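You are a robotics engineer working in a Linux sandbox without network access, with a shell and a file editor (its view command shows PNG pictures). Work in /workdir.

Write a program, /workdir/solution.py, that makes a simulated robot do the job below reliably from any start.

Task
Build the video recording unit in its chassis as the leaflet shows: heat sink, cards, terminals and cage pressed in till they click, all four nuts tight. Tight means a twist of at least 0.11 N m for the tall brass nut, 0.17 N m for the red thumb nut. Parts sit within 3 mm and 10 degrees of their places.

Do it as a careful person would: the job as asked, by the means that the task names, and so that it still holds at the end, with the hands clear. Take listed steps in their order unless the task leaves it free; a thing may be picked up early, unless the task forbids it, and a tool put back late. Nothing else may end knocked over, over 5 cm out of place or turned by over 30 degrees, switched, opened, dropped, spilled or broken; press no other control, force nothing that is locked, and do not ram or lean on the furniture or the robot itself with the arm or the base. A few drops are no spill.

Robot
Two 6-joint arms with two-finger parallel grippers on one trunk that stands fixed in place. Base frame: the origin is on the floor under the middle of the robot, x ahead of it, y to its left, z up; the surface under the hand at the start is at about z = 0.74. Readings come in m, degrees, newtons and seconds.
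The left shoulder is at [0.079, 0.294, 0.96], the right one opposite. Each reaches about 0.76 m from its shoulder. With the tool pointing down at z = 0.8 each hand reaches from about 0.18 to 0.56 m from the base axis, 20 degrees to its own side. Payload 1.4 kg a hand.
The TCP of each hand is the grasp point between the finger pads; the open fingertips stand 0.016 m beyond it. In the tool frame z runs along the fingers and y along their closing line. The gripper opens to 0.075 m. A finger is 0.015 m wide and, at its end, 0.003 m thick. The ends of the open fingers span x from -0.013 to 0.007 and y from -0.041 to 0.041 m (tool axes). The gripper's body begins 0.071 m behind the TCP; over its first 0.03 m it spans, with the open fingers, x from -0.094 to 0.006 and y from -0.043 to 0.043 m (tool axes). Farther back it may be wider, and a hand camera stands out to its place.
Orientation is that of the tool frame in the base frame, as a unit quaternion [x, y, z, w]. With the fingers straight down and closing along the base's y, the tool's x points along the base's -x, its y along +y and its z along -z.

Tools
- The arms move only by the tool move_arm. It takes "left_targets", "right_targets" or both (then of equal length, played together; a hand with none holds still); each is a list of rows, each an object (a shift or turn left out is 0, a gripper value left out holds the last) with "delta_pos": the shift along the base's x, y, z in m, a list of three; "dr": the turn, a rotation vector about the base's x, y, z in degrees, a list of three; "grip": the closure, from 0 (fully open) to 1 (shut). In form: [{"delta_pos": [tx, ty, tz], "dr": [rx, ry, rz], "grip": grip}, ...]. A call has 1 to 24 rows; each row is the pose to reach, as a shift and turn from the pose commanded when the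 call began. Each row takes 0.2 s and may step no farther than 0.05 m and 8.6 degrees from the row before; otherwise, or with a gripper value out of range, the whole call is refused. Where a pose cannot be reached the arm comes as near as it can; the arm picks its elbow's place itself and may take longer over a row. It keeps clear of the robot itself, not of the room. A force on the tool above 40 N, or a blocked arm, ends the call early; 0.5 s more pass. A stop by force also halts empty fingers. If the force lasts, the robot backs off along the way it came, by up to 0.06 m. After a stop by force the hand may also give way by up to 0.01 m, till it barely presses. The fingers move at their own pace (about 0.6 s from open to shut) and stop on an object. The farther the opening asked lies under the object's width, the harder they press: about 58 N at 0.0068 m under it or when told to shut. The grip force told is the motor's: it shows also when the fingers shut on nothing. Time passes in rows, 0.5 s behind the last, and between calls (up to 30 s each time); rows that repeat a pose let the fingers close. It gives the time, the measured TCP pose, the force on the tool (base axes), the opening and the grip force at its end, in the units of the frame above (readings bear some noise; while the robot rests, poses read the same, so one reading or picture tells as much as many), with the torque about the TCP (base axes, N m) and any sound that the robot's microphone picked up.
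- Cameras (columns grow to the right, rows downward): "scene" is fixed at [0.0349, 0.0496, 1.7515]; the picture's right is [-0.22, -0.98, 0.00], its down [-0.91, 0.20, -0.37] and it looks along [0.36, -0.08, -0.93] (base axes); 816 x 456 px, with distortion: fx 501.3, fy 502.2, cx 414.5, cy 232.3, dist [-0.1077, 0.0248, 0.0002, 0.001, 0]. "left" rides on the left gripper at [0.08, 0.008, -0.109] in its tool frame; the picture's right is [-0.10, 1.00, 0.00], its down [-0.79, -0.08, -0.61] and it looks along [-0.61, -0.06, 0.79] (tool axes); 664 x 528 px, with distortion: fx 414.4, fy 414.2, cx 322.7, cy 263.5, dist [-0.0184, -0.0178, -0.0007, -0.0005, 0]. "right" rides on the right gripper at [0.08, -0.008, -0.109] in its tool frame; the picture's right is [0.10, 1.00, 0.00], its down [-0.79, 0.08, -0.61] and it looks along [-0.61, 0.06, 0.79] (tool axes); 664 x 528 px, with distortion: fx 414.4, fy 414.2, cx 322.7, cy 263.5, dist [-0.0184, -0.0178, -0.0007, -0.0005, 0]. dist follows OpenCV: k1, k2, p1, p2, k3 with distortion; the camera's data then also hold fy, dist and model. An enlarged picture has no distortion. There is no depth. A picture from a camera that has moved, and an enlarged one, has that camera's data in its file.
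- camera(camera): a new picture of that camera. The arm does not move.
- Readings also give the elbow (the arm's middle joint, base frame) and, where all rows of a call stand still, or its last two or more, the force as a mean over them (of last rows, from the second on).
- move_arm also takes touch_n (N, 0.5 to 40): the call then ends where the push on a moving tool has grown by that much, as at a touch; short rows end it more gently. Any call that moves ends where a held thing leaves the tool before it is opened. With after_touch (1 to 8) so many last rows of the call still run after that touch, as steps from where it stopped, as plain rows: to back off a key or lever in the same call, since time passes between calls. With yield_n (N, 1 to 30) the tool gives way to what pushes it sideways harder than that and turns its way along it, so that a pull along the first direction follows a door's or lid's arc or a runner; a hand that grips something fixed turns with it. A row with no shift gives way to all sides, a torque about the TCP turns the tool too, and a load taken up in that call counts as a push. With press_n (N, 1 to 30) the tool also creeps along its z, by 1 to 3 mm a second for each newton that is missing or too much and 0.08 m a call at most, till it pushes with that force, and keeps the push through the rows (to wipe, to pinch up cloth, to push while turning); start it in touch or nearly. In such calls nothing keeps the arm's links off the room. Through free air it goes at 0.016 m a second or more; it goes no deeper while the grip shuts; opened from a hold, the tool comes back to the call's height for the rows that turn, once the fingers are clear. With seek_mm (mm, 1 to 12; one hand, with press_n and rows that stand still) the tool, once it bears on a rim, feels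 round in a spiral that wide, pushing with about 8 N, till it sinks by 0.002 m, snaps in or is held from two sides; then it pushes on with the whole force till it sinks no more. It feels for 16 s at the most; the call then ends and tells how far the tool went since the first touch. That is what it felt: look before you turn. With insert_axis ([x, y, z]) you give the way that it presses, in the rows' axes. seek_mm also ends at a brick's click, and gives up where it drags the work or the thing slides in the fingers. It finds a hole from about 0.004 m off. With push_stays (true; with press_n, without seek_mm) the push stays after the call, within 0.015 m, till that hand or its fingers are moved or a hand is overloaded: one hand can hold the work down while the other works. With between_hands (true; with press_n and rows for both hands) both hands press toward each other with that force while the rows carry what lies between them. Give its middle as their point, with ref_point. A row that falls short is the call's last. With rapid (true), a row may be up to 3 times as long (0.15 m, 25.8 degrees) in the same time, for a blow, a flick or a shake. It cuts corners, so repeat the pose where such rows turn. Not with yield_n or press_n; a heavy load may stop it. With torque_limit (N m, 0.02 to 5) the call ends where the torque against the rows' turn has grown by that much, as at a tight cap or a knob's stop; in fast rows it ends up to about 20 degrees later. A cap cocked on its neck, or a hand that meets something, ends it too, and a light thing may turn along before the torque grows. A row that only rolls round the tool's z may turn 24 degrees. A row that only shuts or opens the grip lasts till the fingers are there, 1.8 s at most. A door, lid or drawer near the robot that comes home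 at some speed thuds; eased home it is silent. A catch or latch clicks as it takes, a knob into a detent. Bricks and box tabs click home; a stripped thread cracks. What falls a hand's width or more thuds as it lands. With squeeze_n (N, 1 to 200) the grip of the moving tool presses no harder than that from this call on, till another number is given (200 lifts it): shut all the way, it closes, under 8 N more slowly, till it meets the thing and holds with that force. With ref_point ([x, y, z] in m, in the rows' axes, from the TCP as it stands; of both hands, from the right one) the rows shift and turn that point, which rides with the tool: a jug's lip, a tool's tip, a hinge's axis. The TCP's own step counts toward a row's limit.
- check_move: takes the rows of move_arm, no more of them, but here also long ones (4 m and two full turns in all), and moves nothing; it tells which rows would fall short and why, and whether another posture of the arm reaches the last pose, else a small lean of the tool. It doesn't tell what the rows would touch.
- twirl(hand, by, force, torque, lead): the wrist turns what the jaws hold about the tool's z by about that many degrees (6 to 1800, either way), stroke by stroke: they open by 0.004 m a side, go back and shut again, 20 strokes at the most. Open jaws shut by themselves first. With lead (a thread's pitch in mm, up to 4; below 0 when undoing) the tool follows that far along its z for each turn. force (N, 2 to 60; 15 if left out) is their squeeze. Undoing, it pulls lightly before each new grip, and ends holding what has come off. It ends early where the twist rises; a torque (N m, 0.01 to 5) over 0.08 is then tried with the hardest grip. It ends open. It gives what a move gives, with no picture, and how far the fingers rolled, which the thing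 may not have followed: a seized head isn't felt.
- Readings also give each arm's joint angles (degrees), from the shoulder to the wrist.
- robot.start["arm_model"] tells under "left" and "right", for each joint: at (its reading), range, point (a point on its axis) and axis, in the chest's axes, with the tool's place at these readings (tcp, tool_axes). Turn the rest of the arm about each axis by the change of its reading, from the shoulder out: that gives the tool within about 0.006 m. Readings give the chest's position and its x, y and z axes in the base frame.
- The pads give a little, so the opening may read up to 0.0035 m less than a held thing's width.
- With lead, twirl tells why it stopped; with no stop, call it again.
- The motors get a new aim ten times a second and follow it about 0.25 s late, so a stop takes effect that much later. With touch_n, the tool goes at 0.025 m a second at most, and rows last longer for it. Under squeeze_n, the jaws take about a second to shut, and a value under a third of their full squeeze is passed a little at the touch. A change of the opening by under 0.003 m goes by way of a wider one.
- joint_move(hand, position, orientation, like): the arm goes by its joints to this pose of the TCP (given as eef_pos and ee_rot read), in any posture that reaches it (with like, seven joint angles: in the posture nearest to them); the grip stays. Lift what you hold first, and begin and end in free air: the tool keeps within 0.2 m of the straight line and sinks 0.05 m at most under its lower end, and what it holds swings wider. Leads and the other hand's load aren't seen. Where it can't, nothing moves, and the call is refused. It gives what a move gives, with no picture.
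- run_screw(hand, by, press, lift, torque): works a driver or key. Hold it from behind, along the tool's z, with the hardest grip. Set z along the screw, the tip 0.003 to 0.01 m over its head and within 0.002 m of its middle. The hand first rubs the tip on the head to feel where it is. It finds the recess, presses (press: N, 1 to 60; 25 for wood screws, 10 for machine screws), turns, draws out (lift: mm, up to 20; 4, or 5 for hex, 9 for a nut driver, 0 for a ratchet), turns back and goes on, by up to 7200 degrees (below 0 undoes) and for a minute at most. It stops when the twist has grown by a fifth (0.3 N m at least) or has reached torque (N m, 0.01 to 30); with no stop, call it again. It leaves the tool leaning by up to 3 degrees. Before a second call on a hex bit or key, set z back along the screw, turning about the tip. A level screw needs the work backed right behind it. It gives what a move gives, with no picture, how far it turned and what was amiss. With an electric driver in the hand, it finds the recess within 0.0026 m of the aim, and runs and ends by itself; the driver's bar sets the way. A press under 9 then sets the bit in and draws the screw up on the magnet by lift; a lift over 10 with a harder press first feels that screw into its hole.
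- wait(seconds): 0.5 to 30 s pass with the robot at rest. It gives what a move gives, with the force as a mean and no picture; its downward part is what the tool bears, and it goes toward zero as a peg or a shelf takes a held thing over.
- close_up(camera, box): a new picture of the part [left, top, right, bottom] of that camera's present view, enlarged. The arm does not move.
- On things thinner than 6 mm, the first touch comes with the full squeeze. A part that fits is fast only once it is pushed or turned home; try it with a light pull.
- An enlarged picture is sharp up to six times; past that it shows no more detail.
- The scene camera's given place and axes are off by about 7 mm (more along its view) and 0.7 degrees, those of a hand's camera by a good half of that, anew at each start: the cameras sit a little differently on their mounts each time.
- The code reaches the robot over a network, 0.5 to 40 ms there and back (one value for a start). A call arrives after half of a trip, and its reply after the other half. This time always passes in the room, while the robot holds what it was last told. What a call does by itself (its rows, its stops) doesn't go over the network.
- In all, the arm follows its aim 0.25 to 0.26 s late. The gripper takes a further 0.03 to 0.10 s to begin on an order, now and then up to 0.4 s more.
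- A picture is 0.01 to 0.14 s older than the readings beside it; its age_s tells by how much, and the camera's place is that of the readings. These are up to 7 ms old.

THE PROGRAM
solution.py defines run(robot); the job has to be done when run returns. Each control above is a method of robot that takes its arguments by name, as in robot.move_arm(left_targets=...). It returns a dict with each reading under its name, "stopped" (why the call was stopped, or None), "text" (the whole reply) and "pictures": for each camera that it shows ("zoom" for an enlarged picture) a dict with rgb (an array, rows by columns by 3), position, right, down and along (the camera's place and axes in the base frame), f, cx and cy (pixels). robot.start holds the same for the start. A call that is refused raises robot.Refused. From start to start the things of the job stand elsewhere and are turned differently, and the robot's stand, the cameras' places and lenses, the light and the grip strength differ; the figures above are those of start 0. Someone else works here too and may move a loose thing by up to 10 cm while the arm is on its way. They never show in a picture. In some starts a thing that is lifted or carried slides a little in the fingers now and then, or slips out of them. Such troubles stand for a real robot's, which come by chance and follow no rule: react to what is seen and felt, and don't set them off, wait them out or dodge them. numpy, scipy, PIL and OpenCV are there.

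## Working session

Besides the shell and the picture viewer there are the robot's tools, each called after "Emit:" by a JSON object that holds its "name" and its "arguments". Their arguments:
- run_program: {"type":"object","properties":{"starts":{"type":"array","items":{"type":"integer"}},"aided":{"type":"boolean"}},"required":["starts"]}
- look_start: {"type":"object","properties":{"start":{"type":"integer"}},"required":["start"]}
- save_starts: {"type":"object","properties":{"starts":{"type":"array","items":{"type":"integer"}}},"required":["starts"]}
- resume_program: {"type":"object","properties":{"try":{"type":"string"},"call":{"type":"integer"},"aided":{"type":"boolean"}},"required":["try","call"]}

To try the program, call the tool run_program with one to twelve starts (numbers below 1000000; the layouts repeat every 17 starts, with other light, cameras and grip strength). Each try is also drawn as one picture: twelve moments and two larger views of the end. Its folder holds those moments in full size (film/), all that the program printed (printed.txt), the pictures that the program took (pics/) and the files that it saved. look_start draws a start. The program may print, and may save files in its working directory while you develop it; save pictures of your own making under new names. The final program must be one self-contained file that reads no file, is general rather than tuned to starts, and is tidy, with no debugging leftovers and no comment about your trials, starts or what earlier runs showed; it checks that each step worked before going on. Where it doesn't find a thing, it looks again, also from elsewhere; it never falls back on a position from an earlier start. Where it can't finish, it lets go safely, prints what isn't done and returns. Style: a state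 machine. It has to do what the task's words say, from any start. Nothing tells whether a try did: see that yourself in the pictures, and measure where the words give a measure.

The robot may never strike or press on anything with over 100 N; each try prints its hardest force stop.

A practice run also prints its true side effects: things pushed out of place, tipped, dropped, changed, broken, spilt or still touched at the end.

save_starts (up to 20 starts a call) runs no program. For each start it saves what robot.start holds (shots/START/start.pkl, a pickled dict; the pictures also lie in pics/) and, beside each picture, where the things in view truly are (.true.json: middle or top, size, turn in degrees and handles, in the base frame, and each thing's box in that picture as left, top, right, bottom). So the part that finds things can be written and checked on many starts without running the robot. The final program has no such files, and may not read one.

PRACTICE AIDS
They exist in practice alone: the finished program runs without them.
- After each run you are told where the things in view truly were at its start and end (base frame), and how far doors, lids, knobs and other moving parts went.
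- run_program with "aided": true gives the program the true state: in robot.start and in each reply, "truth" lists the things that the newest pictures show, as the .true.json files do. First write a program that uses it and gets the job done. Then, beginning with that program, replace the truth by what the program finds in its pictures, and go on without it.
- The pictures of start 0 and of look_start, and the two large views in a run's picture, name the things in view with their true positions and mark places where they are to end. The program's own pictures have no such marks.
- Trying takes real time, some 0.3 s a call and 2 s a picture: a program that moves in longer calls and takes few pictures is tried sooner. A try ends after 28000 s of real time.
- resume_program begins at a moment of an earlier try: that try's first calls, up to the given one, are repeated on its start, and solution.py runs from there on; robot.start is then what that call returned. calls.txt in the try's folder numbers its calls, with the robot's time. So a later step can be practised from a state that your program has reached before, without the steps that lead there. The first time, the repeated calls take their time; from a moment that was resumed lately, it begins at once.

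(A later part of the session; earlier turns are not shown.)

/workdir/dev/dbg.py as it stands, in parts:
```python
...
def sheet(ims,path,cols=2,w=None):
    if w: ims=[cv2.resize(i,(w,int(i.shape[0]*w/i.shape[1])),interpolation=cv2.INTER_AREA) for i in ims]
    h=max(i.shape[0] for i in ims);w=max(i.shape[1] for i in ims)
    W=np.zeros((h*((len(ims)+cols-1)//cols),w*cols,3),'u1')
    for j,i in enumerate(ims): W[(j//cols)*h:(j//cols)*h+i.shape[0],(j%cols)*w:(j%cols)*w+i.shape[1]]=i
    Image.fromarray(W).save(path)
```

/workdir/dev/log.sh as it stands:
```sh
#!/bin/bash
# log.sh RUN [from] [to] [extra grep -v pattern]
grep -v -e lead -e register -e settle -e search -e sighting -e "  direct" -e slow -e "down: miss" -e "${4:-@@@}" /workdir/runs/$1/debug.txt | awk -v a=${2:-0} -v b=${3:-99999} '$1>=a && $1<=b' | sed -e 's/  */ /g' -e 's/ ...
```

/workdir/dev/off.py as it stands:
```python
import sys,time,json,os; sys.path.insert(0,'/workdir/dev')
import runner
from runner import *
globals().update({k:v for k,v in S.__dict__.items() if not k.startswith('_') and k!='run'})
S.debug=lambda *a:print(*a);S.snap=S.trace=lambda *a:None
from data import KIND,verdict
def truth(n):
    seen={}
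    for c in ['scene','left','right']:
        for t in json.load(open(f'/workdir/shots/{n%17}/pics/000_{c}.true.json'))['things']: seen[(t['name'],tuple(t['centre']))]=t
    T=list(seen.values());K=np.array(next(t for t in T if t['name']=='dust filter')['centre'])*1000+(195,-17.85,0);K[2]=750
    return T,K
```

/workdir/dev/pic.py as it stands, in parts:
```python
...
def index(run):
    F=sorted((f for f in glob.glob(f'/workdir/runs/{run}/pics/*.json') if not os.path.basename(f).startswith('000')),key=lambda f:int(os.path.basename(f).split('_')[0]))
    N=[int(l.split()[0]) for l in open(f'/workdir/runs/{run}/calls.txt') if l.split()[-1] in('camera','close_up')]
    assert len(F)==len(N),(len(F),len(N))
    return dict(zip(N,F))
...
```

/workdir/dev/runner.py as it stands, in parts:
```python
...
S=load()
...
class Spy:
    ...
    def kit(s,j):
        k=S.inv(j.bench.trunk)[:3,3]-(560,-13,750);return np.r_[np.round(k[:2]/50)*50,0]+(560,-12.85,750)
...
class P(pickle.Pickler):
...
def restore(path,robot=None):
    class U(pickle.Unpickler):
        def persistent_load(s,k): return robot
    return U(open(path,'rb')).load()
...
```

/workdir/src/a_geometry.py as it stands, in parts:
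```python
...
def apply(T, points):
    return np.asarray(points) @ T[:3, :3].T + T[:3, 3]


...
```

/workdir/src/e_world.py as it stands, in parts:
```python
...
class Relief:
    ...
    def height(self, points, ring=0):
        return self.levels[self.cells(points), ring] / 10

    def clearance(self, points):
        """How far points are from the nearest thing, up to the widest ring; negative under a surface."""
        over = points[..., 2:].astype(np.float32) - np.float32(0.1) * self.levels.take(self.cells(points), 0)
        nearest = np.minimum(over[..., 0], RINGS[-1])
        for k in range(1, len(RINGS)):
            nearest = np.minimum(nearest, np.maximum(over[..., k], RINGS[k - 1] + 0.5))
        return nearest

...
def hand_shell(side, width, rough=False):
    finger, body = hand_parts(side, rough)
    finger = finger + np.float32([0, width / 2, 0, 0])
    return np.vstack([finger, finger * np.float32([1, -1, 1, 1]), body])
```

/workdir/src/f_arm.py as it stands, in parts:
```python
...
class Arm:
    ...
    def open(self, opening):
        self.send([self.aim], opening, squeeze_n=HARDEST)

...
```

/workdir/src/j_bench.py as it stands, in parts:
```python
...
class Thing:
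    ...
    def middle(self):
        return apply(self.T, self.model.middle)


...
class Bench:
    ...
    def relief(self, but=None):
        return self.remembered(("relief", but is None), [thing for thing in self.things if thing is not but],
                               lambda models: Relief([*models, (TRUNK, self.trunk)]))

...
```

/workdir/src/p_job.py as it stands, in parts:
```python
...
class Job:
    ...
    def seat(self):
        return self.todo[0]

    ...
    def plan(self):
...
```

```bash
cd /workdir && ls runs/028_start47/states | tr '\n' ' ' | cut -c1-900; cat > tmp/r3.py <<'E'
import sys; sys.path.insert(0,'/workdir/dev')
from off import *
from builtins import print
job=restore('runs/028_start47/states/0221_plan.pkl');b=job.bench
for t in b.things: print(t.kind,t.middle.round(),t.seated)
th=job.now.thing;print(th.T.round(2))
print([ (a.wary,a.kit[:3,3].round()) for a in job.arms.values()])
PR=dict(left=0,right=0,regrasp=6,direct=0,delay=1)
print(plan(b,job.arms,th,job.seat,PR,job.rng))
rel=b.relief()
for dx in (-20,0,20): print([float(rel.height(np.array([th.middle+(dx,dy,0)]))[0]) for dy in range(-30,31,10)])
E
python tmp/r3.py; sed -n 1,110p src/j_bench.py
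```

```text
0042_next_step.pkl 0042_plan.pkl 0042_search.pkl 0056_recover.pkl 0058_plan.pkl 0058_search.pkl 0061_search.pkl 0064_plan.pkl 0064_search.pkl 0067_locate.pkl 0073_plan.pkl 0094_plan.pkl 0130_next_step.pkl 0130_plan.pkl 0130_search.pkl 0162_next_step.pkl 0162_plan.pkl 0162_search.pkl 0189_reach_nut.pkl 0214_locate.pkl 0214_next_step.pkl 0214_plan.pkl 0214_search.pkl 0221_plan.pkl 0221_search.pkl 0224_locate.pkl 0224_plan.pkl 0224_search.pkl 0231_plan.pkl 0231_search.pkl 0235_search.pkl 0239_search.pkl 0242_search.pkl 0246_search.pkl 0248_search.pkl 0250_search.pkl 0253_search.pkl 0255_search.pkl 0257_search.pkl 0259_search.pkl 0263_search.pkl 0265_search.pkl 0268_search.pkl 0272_locate.pkl 0272_plan.pkl 0272_search.pkl 0278_plan.pkl 0278_search.pkl 0281_locate.pkl 0281_plan.pkl 0281_search.pkl 0288_plan.pkl 0288_search.pkl 0291_search.pkl 0295_search.pkl 0298_search.pkl 0301_search.pkl 03
disk [-160. -157.   35.] False
disk [-160. -222.   35.] False
filter [-195.   18.   28.] False
memory card [-75. 168.  14.] False
coin cell [-170.   78.   10.] False
cage [-160.  -73.   20.] False
brass nut [-59. 216.  11.] False
board [-220.  198.    8.] False
heat sink [-242.  328.   -1.] False
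power card [-269.   19.   -0.] False
red nut [-273. -201.   -1.] False
terminal [-136.  314.   -5.] False
brass nut [-93. 347.   1.] False
terminal [-162.   -3.    9.] False
fan [-48.  40.  26.] True
lid [ 0.  0. 62.] True
red nut [ 53. -24.  96.] True
[[  -0.95   -0.3     0.   -272.8 ]
 [   0.3    -0.95    0.   -200.89]
 [   0.      0.      1.     -7.86]
 [   0.      0.      0.      1.  ]]
[(0.0, array([452.,  44., 749.])), (3.0, array([468.,  33., 749.]))]
(inf, None)
[-10.0, -10.0, -10.0, -10.0, -10.0, -10.0, -10.0]
[-10.0, -10.0, 6.1, 6.1, 6.1, -10.0, -10.0]
[0.0, 0.0, 0.0, 0.0, 0.0, 0.0, 0.0]

# ------------------------------------------------------------------------------------------- what lies where

# For each kind of part: how many there are, the colours that give it away and the least area (mm^2) of each.
SIGNS = {"lid": (1, {"black": 6000}), "board": (1, {"pcb": 1500}), "cage": (1, {"teal": 1500}),
         "disk": (2, {"label": 2000}), "filter": (1, {"blue": 100}), "memory card": (1, {"blue": 150}),
         "power card": (1, {"red": 40, "yellow": 40}), "fan": (1, {"black": 200}), "heat sink": (1, {"steel": 150}),
         "coin cell": (1, {"steel": 50}), "terminal": (2, {"green": 60}), "brass nut": (2, {"brass": 60}),
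         "red nut": (2, {"red": 100})}
KEPT_IN = {"disk a": "disk", "disk b": "disk", "filter": "filter", "memory card": "memory card", "coin cell": "coin cell"}
FIELD_CELL = 2.5
FIELD = np.stack(np.meshgrid(np.arange(-315, 150, FIELD_CELL), np.arange(-365, 430, FIELD_CELL), [0], indexing="ij"), -1)[:, :, 0]
CELLS_SEARCHED = FIELD[4::6, 4::6].reshape(-1, 3)
FOG = Model([box((-330, 140), (-380, 430), (0, 92), "fog")])
OFF_TABLE = Model([box((-900, TABLE_FRONT - 3), (-900, 900), (TABLE_Z - 2, TABLE_Z), "floor")])


class Thing:
    """A part, its pose in the world (in the tool's frame while it is held) and the eye that found it there.
    A part that is aloft may lie on other things, so that it takes two pictures to tell its height."""

    def __init__(self, kind, T, eye=None, aloft=False):
        self.kind, self.T, self.eye, self.aloft = kind, T, eye, aloft
        self.seated = self.located = False

    @property
    def model(self):
        return MODELS[self.kind]

    @property
    def middle(self):
        return apply(self.T, self.model.middle)


def silhouettes(view, covers):
    """The pixels that these models take up."""
    mask = np.zeros(view.size[::-1], np.uint8)
    for model, T in covers:
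        local = inv(view.T) @ T
        for solid in model.solids:
            q = apply(local, solid.corners)
            front, behind = q[q[:, 2] > 15], q[q[:, 2] <= 15]
            if len(front):
                a, b = np.repeat(front, len(behind), 0), np.tile(behind, (len(front), 1))
                q = np.vstack([front, a + (b - a) * (a[:, 2:] - 15) / (a[:, 2:] - b[:, 2:])])
                cv2.fillConvexPoly(mask, cv2.convexHull((view.centre + view.f * q[:, :2] / q[:, 2:]).astype(np.int32)), 1)
    return cv2.dilate(mask, np.ones((7, 7))) > 0


def on_field(view, image, z):
    """A picture's values at the cells of the field, taken at that height; 0 outside the picture."""
    return cv2.remap(np.float32(image), np.float32(view.pixels(FIELD + z * Z)), None, cv2.INTER_LINEAR)


def leads(kind, view, odds, free, base=0.0, apart=1.7):
    """The places where the colours of a kind of part show, the likeliest first, so many of its radii apart."""
    model = MODELS[kind]
    z = base + min(model.high[2] / 2, 8 if model.radius < 60 else 40)
    size = int(1.3 * model.radius / FIELD_CELL) | 1
    strength = np.min([cv2.boxFilter(on_field(view, np.clip(2.5 * odds[..., COLOURS.index(colour)] - 0.75, 0, 1) * free, z),
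                                     -1, (size, size), normalize=False) * FIELD_CELL ** 2 / area
                       for colour, area in SIGNS[kind][1].items()], 0)
    strength = cv2.blur(strength, (size // 2 | 1,) * 2)
    places = []
    while strength.max() > 1 and len(places) < 150:
        place = FIELD[np.unravel_index(strength.argmax(), strength.shape)]
        places.append(place + z * Z)
        strength[np.linalg.norm(FIELD - place, axis=2) < apart * model.radius] = 0
    return places


def around(place, radius):
    return place + radius * np.vstack([np.eye(3), -np.eye(3)])


def overlap(a, b):
    """Whether one part, as the eye that found it saw it, lies mostly within the outline of another."""
    return a.eye is not None and b.model.hides(apply(inv(b.T), a.eye), apply(inv(b.T) @ a.T, a.model.skin), 4).mean() > 0.7


class Bench:
    """The parts that are known to lie on the table or to sit in the unit."""

    def __init__(self, kit):
        self.place_trunk(kit, kit)
        self.things = [Thing(kind, pose((*HOLDERS[holder][0], 0))) for holder, kind in KEPT_IN.items()]
        self.looks, self.misses = [], []

    def place_trunk(self, *kits):
        """Goes by the mean of what the two arms take for the kit's pose."""
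        self.trunk, self.cache = inv(blend(*kits, 0.5)), {}

    def loose(self, kind):
        return [thing for thing in self.things if thing.kind == kind and not thing.seated]

    def missing(self, kind):
        return SIGNS[kind][0] - sum(thing.kind == kind for thing in self.things)

    def forget(self, thing):
        """A part is gone from its place, so what earlier pictures covered counts no more."""
        self.things, self.looks = [other for other in self.things if other is not thing], []

    def remembered(self, name, things, make):
        key = [(thing.kind, thing.T.tobytes()) for thing in things]
        if self.cache.get(name, [None])[0] != key:
            self.cache.pop(name, None)
            self.cache[name] = key, make([(thing.model, thing.T) for thing in things])
        return self.cache[name][1]

    def relief(self, but=None):
```

```bash
cd /workdir && cat > tmp/r3.py <<'E'
import sys; sys.path.insert(0,'/workdir/dev')
from off import *
from builtins import print
S.debug=lambda *a:print(*a)
job=restore('runs/028_start47/states/0221_plan.pkl');b=job.bench
th=job.now.thing
PR=dict(left=0,right=0,regrasp=6,direct=0,delay=1)
print(plan(b,job.arms,th,job.seat,PR,job.rng))
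job.arms['right'].wary=0
print(plan(b,job.arms,th,job.seat,PR,job.rng))
print(job.seat.kind,job.seat.place, job.arms['right'].local.round(2), job.arms['left'].local.round(2))
E
python tmp/r3.py; sed -n 110,292p src/j_bench.py
```

```text
  direct inf; pick [inf, inf] seat [np.float64(1.0), np.float64(1.0)]
  direct inf; pick [inf, inf] seat [np.float64(1.0), np.float64(1.0)]
(inf, None)
  direct inf; pick [inf, inf] seat [np.float64(1.0), np.float64(1.0)]
  direct inf; pick [inf, inf] seat [np.float64(1.0), np.float64(1.0)]
(inf, None)
red nut [-53.  -24.5  86. ] [[ 1.   -0.   -0.    1.64]
 [ 0.    1.   -0.    0.3 ]
 [ 0.    0.    1.   -0.73]
 [ 0.    0.    0.    1.  ]] [[ 1.   -0.   -0.    0.83]
 [ 0.    1.   -0.    1.64]
 [ 0.    0.    1.    0.8 ]
 [ 0.    0.    0.    1.  ]]
    def relief(self, but=None):
        return self.remembered(("relief", but is None), [thing for thing in self.things if thing is not but],
                               lambda models: Relief([*models, (TRUNK, self.trunk)]))

    def fog(self):
        """The relief to keep to while parts may lie anywhere."""
        return self.remembered("fog", [thing for thing in self.things if thing.seated],
                               lambda models: Relief([*models, (FOG, HERE), (TRUNK, self.trunk)]))

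    def unit(self):
        """The mat and the chassis with what has been built in."""
        def joined(models):
            return Model(KIT.solids + [solid.moved(T) for model, T in models for solid in model.solids],
                         [apply(T, mark) for model, T in models for mark in model.marks], 2.0)

        return self.remembered("unit", [thing for thing in self.things if thing.seated], joined)

    def covers(self, eye, place, radius, but=None):
        """The pieces of things that may stand between the eye and a ball."""
        covers = []
        for model, T in [(CHASSIS, HERE), (FIXTURES, HERE), (TRUNK_SEEN, self.trunk)] + [
                (thing.model, thing.T) for thing in self.things if thing is not but]:
            middles, way = apply(T, model.balls[0]) - eye, place - eye
            share = np.clip(middles @ way / (way @ way), 0, 1)
            near = np.linalg.norm(middles - np.outer(share, way), axis=1) < model.balls[1] + radius * share + 3
            if near.any():
                covers.append((Model([solid for solid, keep in zip(model.solids, near) if keep], halo=0.4), T))
        return covers

    def look(self, arm, points=None):
        """A picture, enlarged to some points if any are given, with its pose corrected by the fixed things in sight."""
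        view = arm.picture()
        views = [view] if points is None else [view, arm.picture(points)]
        score = register(arm, views, [(thing.model, thing.T) for thing in self.things if not thing.seated], self.unit())
        if score and len(arm.whites) < 5:
            plain = ~silhouettes(view, [*arm.cover(), (FIXTURES, HERE), *self.solid_things()])
            plain = (on_field(view, plain, 0) > 0.99) & (ground(FIELD) == 0)
            if plain.sum() > 1500:
                arm.whites.append(np.median(shades(on_field(view, view.rgb, 0)[plain]), 0))
        return views[-1], score

    def solid_things(self):
        return [(CHASSIS, HERE), (SURROUNDINGS, HERE), (TRUNK_SEEN, self.trunk)] + [(thing.model, thing.T) for thing in self.things]

    def base(self, place, radius, but=None):
        """The height of what a part at this place would lie on, if that is not the mat or the table."""
        heights = self.relief(but).height(ring(place, 0.5 * radius))
        return float(np.median(heights)) if np.median(heights) > 2 else TABLE_Z

    def identify(self, arm, view, kind, place, known=None, base=TABLE_Z):
        """The best fit of a part near a place."""
        model = MODELS[kind]
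        covers = arm.cover() + self.covers(view.T[:3, 3], place, 1.5 * model.radius, known)
        if known and known.located:
            found = confirmed(model, view, known.T, covers, arm.white)
        else:
            found = recognise(kind, view, place, covers, arm.white, known and known.T, base)
        snap(f"{kind} {found.score:.2f} c{found.colour:.2f} s{found.shown:.2f}", view, [(model, found.T)], covers)  #d
        return found

    def triangulate(self, thing, views, whites):
        """The best fit of a part to two pictures from different sides, at whatever height it lies."""
        model, starts = thing.model, [thing.T]
        covers = [self.covers(view.T[:3, 3], thing.middle, 1.5 * model.radius, thing) for view in views]
        for k, view in enumerate(views):
            T = recognise(thing.kind, view, thing.middle, covers[k], whites[k], None, self.base(thing.middle, model.radius, thing)).T
            way = unit(apply(T, model.middle) - view.T[:3, 3])
            poses = [shifted(T, d * way) for d in np.arange(-21, 22, 1.5)]
            starts += [T for _, T in slide(model, views[1 - k], poses, 1.2, 0.6, covers[1 - k])[:1]]
        fits = [fit(model, views, T, trust(8, 10), blurs_for(model), covers[0] + covers[1]) for T in starts]
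        best = max(fits, key=lambda found: found.score + 0.03 * (found is fits[0]))
        for k, view in enumerate(views):  #d
            snap(f"two views {best.score:.2f}", view, [(model, best.T)], covers[k])  #d
        return max((judged(model, copy.copy(best), *each) for each in zip(views, covers, whites)), key=lambda found: found.colour)

    def rummage(self, arm, view, kind, near):
        """Seeks a lost part on top of the unit, the holders and the other parts. Tells whether it was found."""
        radius = MODELS[kind].radius
        alike = [thing for thing in self.things if thing.kind == kind]
        taken = silhouettes(view, [*arm.cover(), (OFF_TABLE, HERE), (SURROUNDINGS, HERE), (TRUNK_SEEN, self.trunk)]
                            + [(thing.model, thing.T) for thing in alike])
        level = max(self.base(near, 60), 0)
        places = leads(kind, view, colour_odds(view.smooth(), arm.white), ~taken, level, 1.0)
        for place in sorted(places, key=lambda place: np.linalg.norm((place - near)[:2]))[:24]:
            if in_picture(arm, arm.T[None], around(place, 0.5 * radius)).mean() > 0.6:
                base = self.base(place, radius)
                found = self.identify(arm, arm.picture(around(place, 1.5 * radius + 6)), kind, place, base=base)
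                thing = Thing(kind, found.T, view.T[:3, 3], True)
                debug(f"  rummage {kind} at {place.round()}: {found.score:.2f} c{found.colour:.2f} s{found.shown:.2f}")  #d
                if convincing(found) and not self.refuted(thing) and not any(overlap(thing, other) for other in alike):
                    self.things.append(thing)
                    return True
        return False

    def buried(self, thing, T):
        """Whether a part at T would lie largely inside other things or the ground."""
        points = apply(T, thing.model.skin)
        return (points[:, 2] < self.relief(thing).height(points) - 2.5).mean() > 0.27

    def refuted(self, thing):
        """Whether such a part cannot lie there, or a closer look has shown twice that it does not."""
        missed = sum(kind == thing.kind and np.linalg.norm(place - thing.middle) < 10 for kind, place in self.misses)
        return missed > 1 or thing.model.radius < 50 and self.buried(thing, thing.T)

    def examine(self, arm, view):
        """Follows up the leads to missing parts in a picture, and notes what the picture has covered."""
        odds, zooms, open_leads = colour_odds(view.smooth(), arm.white), [], []
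        taken = silhouettes(view, [*arm.cover(), (OFF_TABLE, HERE), *self.solid_things()])
        for kind in SIGNS:
            radius = MODELS[kind].radius
            for place in leads(kind, view, odds, ~taken)[:self.missing(kind) + 1] if self.missing(kind) > 0 else ():
                if self.missing(kind) == 0 or np.linalg.norm(place - view.T[:3, 3]) > 480 + radius:
                    continue
                if not in_picture(arm, arm.T[None], around(place, 0.5 * radius)).mean() > 0.6:
                    open_leads.append(place)
                    continue
                if not any(np.linalg.norm(place - spot) < 0.4 * size and 1 <= size / radius < 1.6 for spot, size, _ in zooms[-1:]):
                    zooms.append((place, radius, arm.picture(around(place, 1.5 * radius + 6))))
                found = self.identify(arm, zooms[-1][2], kind, place)
                debug(f"  lead {kind} at {place.round()}: {found.score:.2f} c{found.colour:.2f} s{found.shown:.2f}")  #d
                if convincing(found) and self.admit(Thing(kind, found.T, view.T[:3, 3])):
                    taken |= silhouettes(view, [(MODELS[kind], found.T)])
                elif found.score > 0.5 and found.colour > 0.3:
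                    open_leads.append(place)
        seen = self.in_sight(arm, arm.T[None])[0].astype(float)
        for place in open_leads:
            seen[np.linalg.norm(CELLS_SEARCHED - place, axis=1) < 25] = -1
        self.looks.append((view.T[:3, 3], seen))

    def admit(self, thing):
        """Takes a newly found part in, unless it is only a piece of a larger one."""
        if self.refuted(thing) or any(overlap(thing, other) for other in self.things if other.model.radius >= thing.model.radius):
            return False
        self.things = [other for other in self.things if other.seated or other.model.radius > thing.model.radius
                       or not overlap(other, thing)] + [thing]
        return True

    def in_sight(self, arm, poses):
        """For each tool pose: which cells the hand's camera sees from near and from above."""
        eyes, cells = (poses @ arm.mount)[:, :3, 3], CELLS_SEARCHED + 6 * Z
        way = eyes[:, None] - cells
        distance = np.linalg.norm(way, axis=2)
        seen = in_picture(arm, poses, cells) & (distance < 470) & (way[..., 2] > 0.62 * distance)
        relief = self.relief()
        for eye, row in zip(eyes, seen):
            row[row] = relief.shows(eye, cells[row])
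        return seen

    def best_vantage(self, arm, interest, rng):
        """The tool pose that shows most of the interesting cells from a new side, and how much that is."""
        interest = interest * (self.relief().height(CELLS_SEARCHED) < 16) + 1e-9
        for _, seen in self.looks:
            interest = interest * np.choose((seen + 1).astype(int), (2, 1, 0.12))
        interest = np.minimum(interest, 6)
        targets = CELLS_SEARCHED[rng.choice(len(interest), 700, p=interest / interest.sum())]
        poses = vantages(arm, targets, (240, 400), rng, 48)[:110]
        poses = poses[self.fog().room(poses, arm.shell()) > TRANSIT_ROOM]
        poses = poses[apply(inv(self.trunk), (poses @ arm.mount)[:, :3, 3])[:, 0] > 170]
        if not len(poses):
            return None, 0.0
        worth = self.in_sight(arm, poses) * interest
        eyes = (poses @ arm.mount)[:, :3, 3]
        for eye, seen in self.looks:
            alike = np.exp(-np.linalg.norm(eyes - eye, axis=1) ** 2 / 110 ** 2)
            worth *= 1 - 0.9 * np.outer(alike, seen != 0)
        gain = worth.sum(1) / (1 + np.abs(arm.readings(poses) - arm.q).max(1) / 300)
        return poses[gain.argmax()], gain.max()

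    def side_vantage(self, arm, place, radius, eyes, rng):
        """The tool pose that best shows a place from another side than the eyes did, and how good it is."""
        for farthest, slant in ((270, 45), (330, 55), (400, 64)):
            poses = vantages(arm, np.tile(place, (700, 1)), (180 + radius, farthest + 1.5 * radius), rng, slant)[:120]
            poses = poses[self.fog().room(poses, arm.shell()) > TRANSIT_ROOM]
            if len(poses) > 20:
                break
        if not len(poses):
            return None, 0.0
        points, relief = around(place, 0.7 * radius), self.relief()
        worth = in_picture(arm, poses, points).mean(1) ** 2 * 270 / farthest
        for k, eye in enumerate((poses @ arm.mount)[:, :3, 3]):
            worth[k] *= (0.1 + relief.shows(eye, points + 0.3 * radius * Z).mean()) * unit(eye - place)[2]
            worth[k] *= min([angle(eye - place, other - place) for other in eyes] + [45])
        return poses[worth.argmax()], worth.max()
```

```bash
cd /workdir && cat > tmp/r3.py <<'E'
import sys; sys.path.insert(0,'/workdir/dev')
from off import *
from builtins import print
S.debug=lambda *a:print(*a)
job=restore('runs/028_start47/states/0221_plan.pkl');b=job.bench
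th=job.now.thing
PR=dict(left=0,right=0,regrasp=6,direct=0,delay=1)
b.things=[t for t in b.things if t.seated or t is th]
print(plan(b,job.arms,th,job.seat,PR,job.rng))
E
python tmp/r3.py; dev/log.sh 028_start47 42 62 | cut -c1-300;  dev/log.sh 028_start64 40 70 | cut -c1-300; dev/log.sh 028_start20 200 270 | grep -v "stroke [0-9]* twist"| cut -c1-220
```

```text
  direct 1.2; pick [np.float64(3.3), np.float64(1.1)] seat [np.float64(1.0), np.float64(1.0)]
(np.float64(1.1727383535556763), <S.Move object at 0x7f9cb98a96d0>)
 42 71.1 == fan [-48. 40. 6.]
 42 71.1 plan 8.3 right w40 lean 12>12 onto ground [-280. -108. 10.] > [-200. 95. -0.]
 46 82.4 true [-280.0, -109.2, 10.0] yaw 109.0 tilt 0 [-10.0, 30.0]
 48 83.8 true [-280.0, -109.2, 10.0] yaw 109.0 tilt 0 [-10.0, 30.0]
 55 99.3 !! move_arm right hand out of reach, approached as far as the arm can: row 18 (row 18: the arm would meet the robot's body; short by 0.006 m and 3.0 degrees)
 56 100.3 TROUBLE in approach: the arm was stopped on its way
 58 102.4 plan 9.8 right w40 lean 9>9 onto ground [-280. -108. 10.] > [-115. 85. -0.]
 61 106.9 true [-280.0, -109.2, 10.0] yaw 109.0 tilt 0 [-10.0, 30.0]
 61 106.9 seen 0.38 c0.87 s0.45 moved 21.1 72.6
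 202 249.4 at grip: miss [-0.2 1.2 -1.4] 0.4 force [0.4 -0.9 0.7]
 203 250.6 closed: width 27.9 of 28.0 squeeze 50.4 miss [-0.3 0.6 0.4]
 209 255.9 true [-6.0, -0.2, 138.0] yaw -90.0 tilt 1 [95.0, 180.0]
 209 255.9 held 0.77/0.77 e145/145 from anchor [0.3 -0.1 -1.5 -0. 0.3 0.1] 
 214 260.7 true [-2.0, -1.2, 80.0] yaw -90.0 tilt 0 [38.0, 123.0]
 214 260.7 held 0.78/0.78 e150/148 from anchor [0.3 -0.1 -1.4 0. 0.1 0.] 
 216 264.3 lowered to 7.0: [-1.4 -1.2 11.8 -0.3 0.1 0.1] 
 217 265.0 push 2: off [-1.8 -1.2 4.4] turn [-0.3 0.1 -0.1] F [-1.8 1.7 0.4] w 27.9 
 219 265.0 true [-3.0, 0.8, 75.0] yaw -90.0 tilt 0 [33.0, 117.0]
 219 265.0 held 0.80/0.80 e156/155 from anchor [0.3 -0.1 -1.5 -0.1 0.1 0.] 
 219 265.0 seen at [-2.8 -1.2 9.5 0.1 0.2 -0.3]
 222 272.9 wiggle: off [-1.4 -0.9 -10.1] turn [0.2 0.7 -0.] 
 226 276.5 push 8: off [-0.8 -1.7 -4.3] turn [-0.3 0.6 -0.1] F [2.8 -1.7 4.9] w 27.9 
 228 276.5 true [-1.0, -0.2, 61.0] yaw -90.0 tilt 0 [19.0, 103.0]
 228 276.5 held 0.79/0.79 e151/151 from anchor [0.2 -0.1 -1.5 -0.1 0.3 0.1] 
 228 276.5 seen at [-1.4 -1.3 -3.2 -0.3 0.5 0.3]
 235 282.8 true [-1.0, -0.2, 61.0] yaw -90.0 tilt 1 [17.0, 105.0]
 235 282.8 seated 0.88 c0.80 s0.63 n807 off [-1. -0.8 -1.3 -0.9 0.3 -0.2]
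 235 282.8 == red nut [53. -24.5 86.]
 235 282.8 plan 3.9 left w24 lean 18>18 onto seat [-255. -94. 7.] > [53. -24. 86.]
 239 302.8 true [-254.0, -95.2, 7.0] yaw -171.0 tilt 0 [0.0, 14.0]
 239 302.8 seen 0.83 c0.89 s1.00 moved 2.3 0.5
 242 307.4 at grip: miss [1.1 2.2 -5.7] 0.4 force [-1.4 1.4 3.4]
 242 307.4 TROUBLE in grip: the fingers did not get round the part
 245 310.9 plan 3.9 left w24 lean 18>18 onto seat [-254. -95. 7.] > [53. -24. 86.]
 249 326.3 true [-254.0, -95.2, 7.0] yaw -171.0 tilt 0 [0.0, 14.0]
 249 326.3 seen 0.84 c0.89 s1.00 moved 0.3 0.0
 252 330.4 at grip: miss [1.1 2.4 -6.] 0.7 force [0.8 0.6 5.1]
 252 330.4 TROUBLE in grip: the fingers did not get round the part
 258 336.1 true [-254.0, -95.2, 7.0] yaw -171.0 tilt 0 [0.0, 14.0]
 261 341.3 true [-254.0, -95.2, 7.0] yaw -171.0 tilt 0 [0.0, 14.0]
 261 341.3 located 0.54 c0.88 s1.00 at [-253.8 -95.2 -6.4] up [0.01 0.04 1.]
 261 341.3 plan 18.4 left w24 lean 2>0 onto seat [-254. -95. 1.] > [53. -24. 86.]
 264 355.9 true [-254.0, -95.2, 7.0] yaw -171.0 tilt 0 [0.0, 14.0]
 264 355.9 seen 0.02 c-0.76 s0.07 moved 0.4 0.0
 266 358.8 at grip: miss [0.5 -0.5 0.4] 0.3 force [0.1 0.3 2.8]
 267 359.9 closed: width 22.4 of 24.0 squeeze 47.9 miss [0.9 -1.4 0.8]
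```

```bash
cd /workdir && awk '$1>=236 && $1<=270' runs/028_start20/debug.txt | sed -e 's/  */ /g' -e 's/\[ /[/g' | cut -c1-220; cat dev/sm.py; ls runs/028_start20/snaps | tail -30 | tr '\n' ' '
```

```text
 239 302.8 true [-254.0, -95.2, 7.0] yaw -171.0 tilt 0 [0.0, 14.0]
 239 302.8 register 0.80 n181 shift 1.6 miss [-1.2 -1.1 -1.5 -0. -1.8 -0.1] 
 239 302.8 seen 0.83 c0.89 s1.00 moved 2.3 0.5
 240 305.1 settle [0.7 -0.4 2.1] 0.2
 242 307.4 at grip: miss [1.1 2.2 -5.7] 0.4 force [-1.4 1.4 3.4]
 242 307.4 TROUBLE in grip: the fingers did not get round the part
 244 310.0 settle [-0.5 1.2 0.1] 0.2
 245 310.9 direct 3.9; pick [np.float64(3.9), np.float64(2.0)] seat [np.float64(1.1), np.float64(3.1)]
 245 310.9 direct inf; pick [inf, inf] seat [np.float64(1.0), np.float64(3.1)]
 245 310.9 direct inf; pick [inf, inf] seat [np.float64(1.0), np.float64(3.0)]
 245 310.9 plan 3.9 left w24 lean 18>18 onto seat [-254. -95. 7.] > [53. -24. 86.]
 245 310.9 slow plan 12.6
 249 326.3 true [-254.0, -95.2, 7.0] yaw -171.0 tilt 0 [0.0, 14.0]
 249 326.3 register 0.74 n194 shift 1.4 miss [-1.7 -0.6 -0.5 0.2 -1.2 -0. ] 
 249 326.3 seen 0.84 c0.89 s1.00 moved 0.3 0.0
 250 328.1 settle [0.8 1.4 1.4] 0.2
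 252 330.4 at grip: miss [1.1 2.4 -6. ] 0.7 force [0.8 0.6 5.1]
 252 330.4 TROUBLE in grip: the fingers did not get round the part
 254 332.9 settle [-0.2 1.7 -1.9] 0.2
 255 334.0 search left gains [42, 42] missing []
 258 336.1 true [-254.0, -95.2, 7.0] yaw -171.0 tilt 0 [0.0, 14.0]
 258 336.1 register 0.79 n181 shift 1.3 miss [-0.1 0.4 0.3 -0.1 -0.1 -0.2] 
 258 336.1 search left gains [30, 30] missing []
 261 341.3 true [-254.0, -95.2, 7.0] yaw -171.0 tilt 0 [0.0, 14.0]
 261 341.3 register 0.58 n247 shift 1.3 miss [2. -4.3 -2. 0.1 0.5 0. ] 
 261 341.3 located 0.54 c0.88 s1.00 at [-253.8 -95.2 -6.4] up [0.01 0.04 1. ]
 261 341.3 direct inf; pick [inf, inf] seat [np.float64(1.0), np.float64(3.1)]
 261 341.3 direct 11.4; pick [np.float64(11.0), np.float64(7.7)] seat [np.float64(1.0), np.float64(3.0)]
 261 341.3 plan 18.4 left w24 lean 2>0 onto seat [-254. -95. 1.] > [53. -24. 86.]
 261 341.3 slow plan 8.6
 264 355.9 true [-254.0, -95.2, 7.0] yaw -171.0 tilt 0 [0.0, 14.0]
 264 355.9 register 0.22 n108 shift 1.3 miss [-0.1 1.1 0.7 0. -0. -0.1] 
 264 355.9 seen 0.02 c-0.76 s0.07 moved 0.4 0.0
 265 357.5 settle [0.6 0.1 2.1] 0.4
 266 358.8 at grip: miss [0.5 -0.5 0.4] 0.3 force [0.1 0.3 2.8]
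 267 359.9 closed: width 22.4 of 24.0 squeeze 47.9 miss [0.9 -1.4 0.8]
 269 362.2 settle [-0.4 0.3 -0.4] 0.1
import sys; sys.path.insert(0,'/workdir/dev')
from dbg import *
# sm.py cols w run:n,n,n run:n ...
F=[]
for a in sys.argv[3:]:
    r,ns=a.split(':')
    for n in ns.split(','): F+=sorted(glob.glob('/workdir/runs/%s/snaps/%04d_*.jpg'%(r,int(n))))
sheet([np.array(Image.open(f)) for f in F],'/workdir/tmp/a.png',int(sys.argv[1]),int(sys.argv[2]));print(len(F))
0178_032.jpg 0187_033.jpg 0194_034.jpg 0194_035.jpg 0198_036.jpg 0209_037.jpg 0214_038.jpg 0219_039.jpg 0228_040.jpg 0235_041.jpg 0239_042.jpg 0249_043.jpg 0261_044.jpg 0261_045.jpg 0264_046.jpg 0273_047.jpg 0276_048.jpg 0283_049.jpg 0290_050.jpg 0296_051.jpg 0296_052.jpg 0302_053.jpg 0302_054.jpg 0307_055.jpg 0318_056.jpg 0327_057.jpg 0334_058.jpg 0340_059.jpg 0349_060.jpg 0357_061.jpg 
```

```bash
cd /workdir && cat > tmp/r4.py <<'E'
import sys; sys.path.insert(0,'/workdir/dev')
from pic import *
from dbg import sheet
run=sys.argv[1];I=index(run)
ims=[np.array(Image.open(I[int(n)][:-4]+'png').convert('RGB')) for n in sys.argv[2].split(',')]
sheet(ims,'/workdir/tmp/a.png',int(sys.argv[3]),int(sys.argv[4]))
E
python tmp/r4.py 028_start20 238,239,257,260,261,263 3 440; cat > tmp/r5.py <<'E'
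import sys; sys.path.insert(0,'/workdir/dev')
from off import *
from builtins import print
job=restore('runs/028_start20/states/0242_recover.pkl');b=job.bench;arm=job.arm;m=job.now.move
tool=m.start@m.pick
print(m.start.round(2));print(tool.round(2));print(arm.T.round(2),arm.q.round(),arm.width)
sh=hand_shell('left',arm.width);P=apply(arm.T,sh[:,:3]);c=b.relief(job.now.thing).clearance(P)
for k in np.argsort(c)[:8]: print(sh[k].round(1),P[k].round(1),c[k].round(1))
for t in b.things: print(t.kind,t.middle.round(),t.seated)
E
python tmp/r5.py
```

```text
[[   0.98   -0.19    0.   -253.66]
 [   0.19    0.98   -0.    -95.38]
 [  -0.      0.      1.      0.02]
 [   0.      0.      0.      1.  ]]
[[  -0.93   -0.19   -0.31 -252.77]
 [  -0.18    0.98   -0.06  -95.23]
 [   0.31    0.     -0.95   21.82]
 [   0.      0.      0.      1.  ]]
[[  -0.93   -0.19   -0.31 -253.82]
 [  -0.18    0.98   -0.06  -97.43]
 [   0.32   -0.     -0.95   27.55]
 [   0.      0.      0.      1.  ]] [-51.  40.  91.  55. -20. -62.] 35.0
[-70.5  17.5 -38.    2.5] [-179.8  -65.1   41.3] 3.5
[-70.2  17.5 -37.9   2.5] [-180.1  -65.2   41.3] 3.5
[-63.4  17.5 -35.3   2.4] [-187.2  -66.6   41. ] 3.5
[-90.7  17.5 -47.    2.9] [-158.2  -60.9   43.5] 5.5
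[-62.6  17.5 -35.    2.4] [-188.   -66.7   41. ] 5.5
[-90.6  17.5 -45.7   2.9] [-158.6  -61.    42.3] 5.5
[-83.8  17.5 -43.1   2.7] [-165.8  -62.4   42. ] 5.5
[-78.7  17.5 -41.2   2.7] [-171.1  -63.4   41.7] 5.5
disk [-160. -157.   35.] False
disk [-160. -222.   35.] False
filter [-195.   18.   28.] False
memory card [-75. 168.  14.] False
coin cell [-170.   78.   10.] False
board [ 39. 241.   8.] False
terminal [-131.  110.    9.] False
brass nut [-221.  113.   11.] False
power card [-151.  307.   -1.] False
fan [-215.  222.   20.] False
terminal [-139.  245.    9.] False
brass nut [-217.  331.    3.] False
cage [-161.  -71.   20.] False
red nut [-254.  -95.    7.] False
red nut [-283. -149.   -2.] False
heat sink [-223.  167.    9.] False
lid [ 0.  0. 62.] True
```

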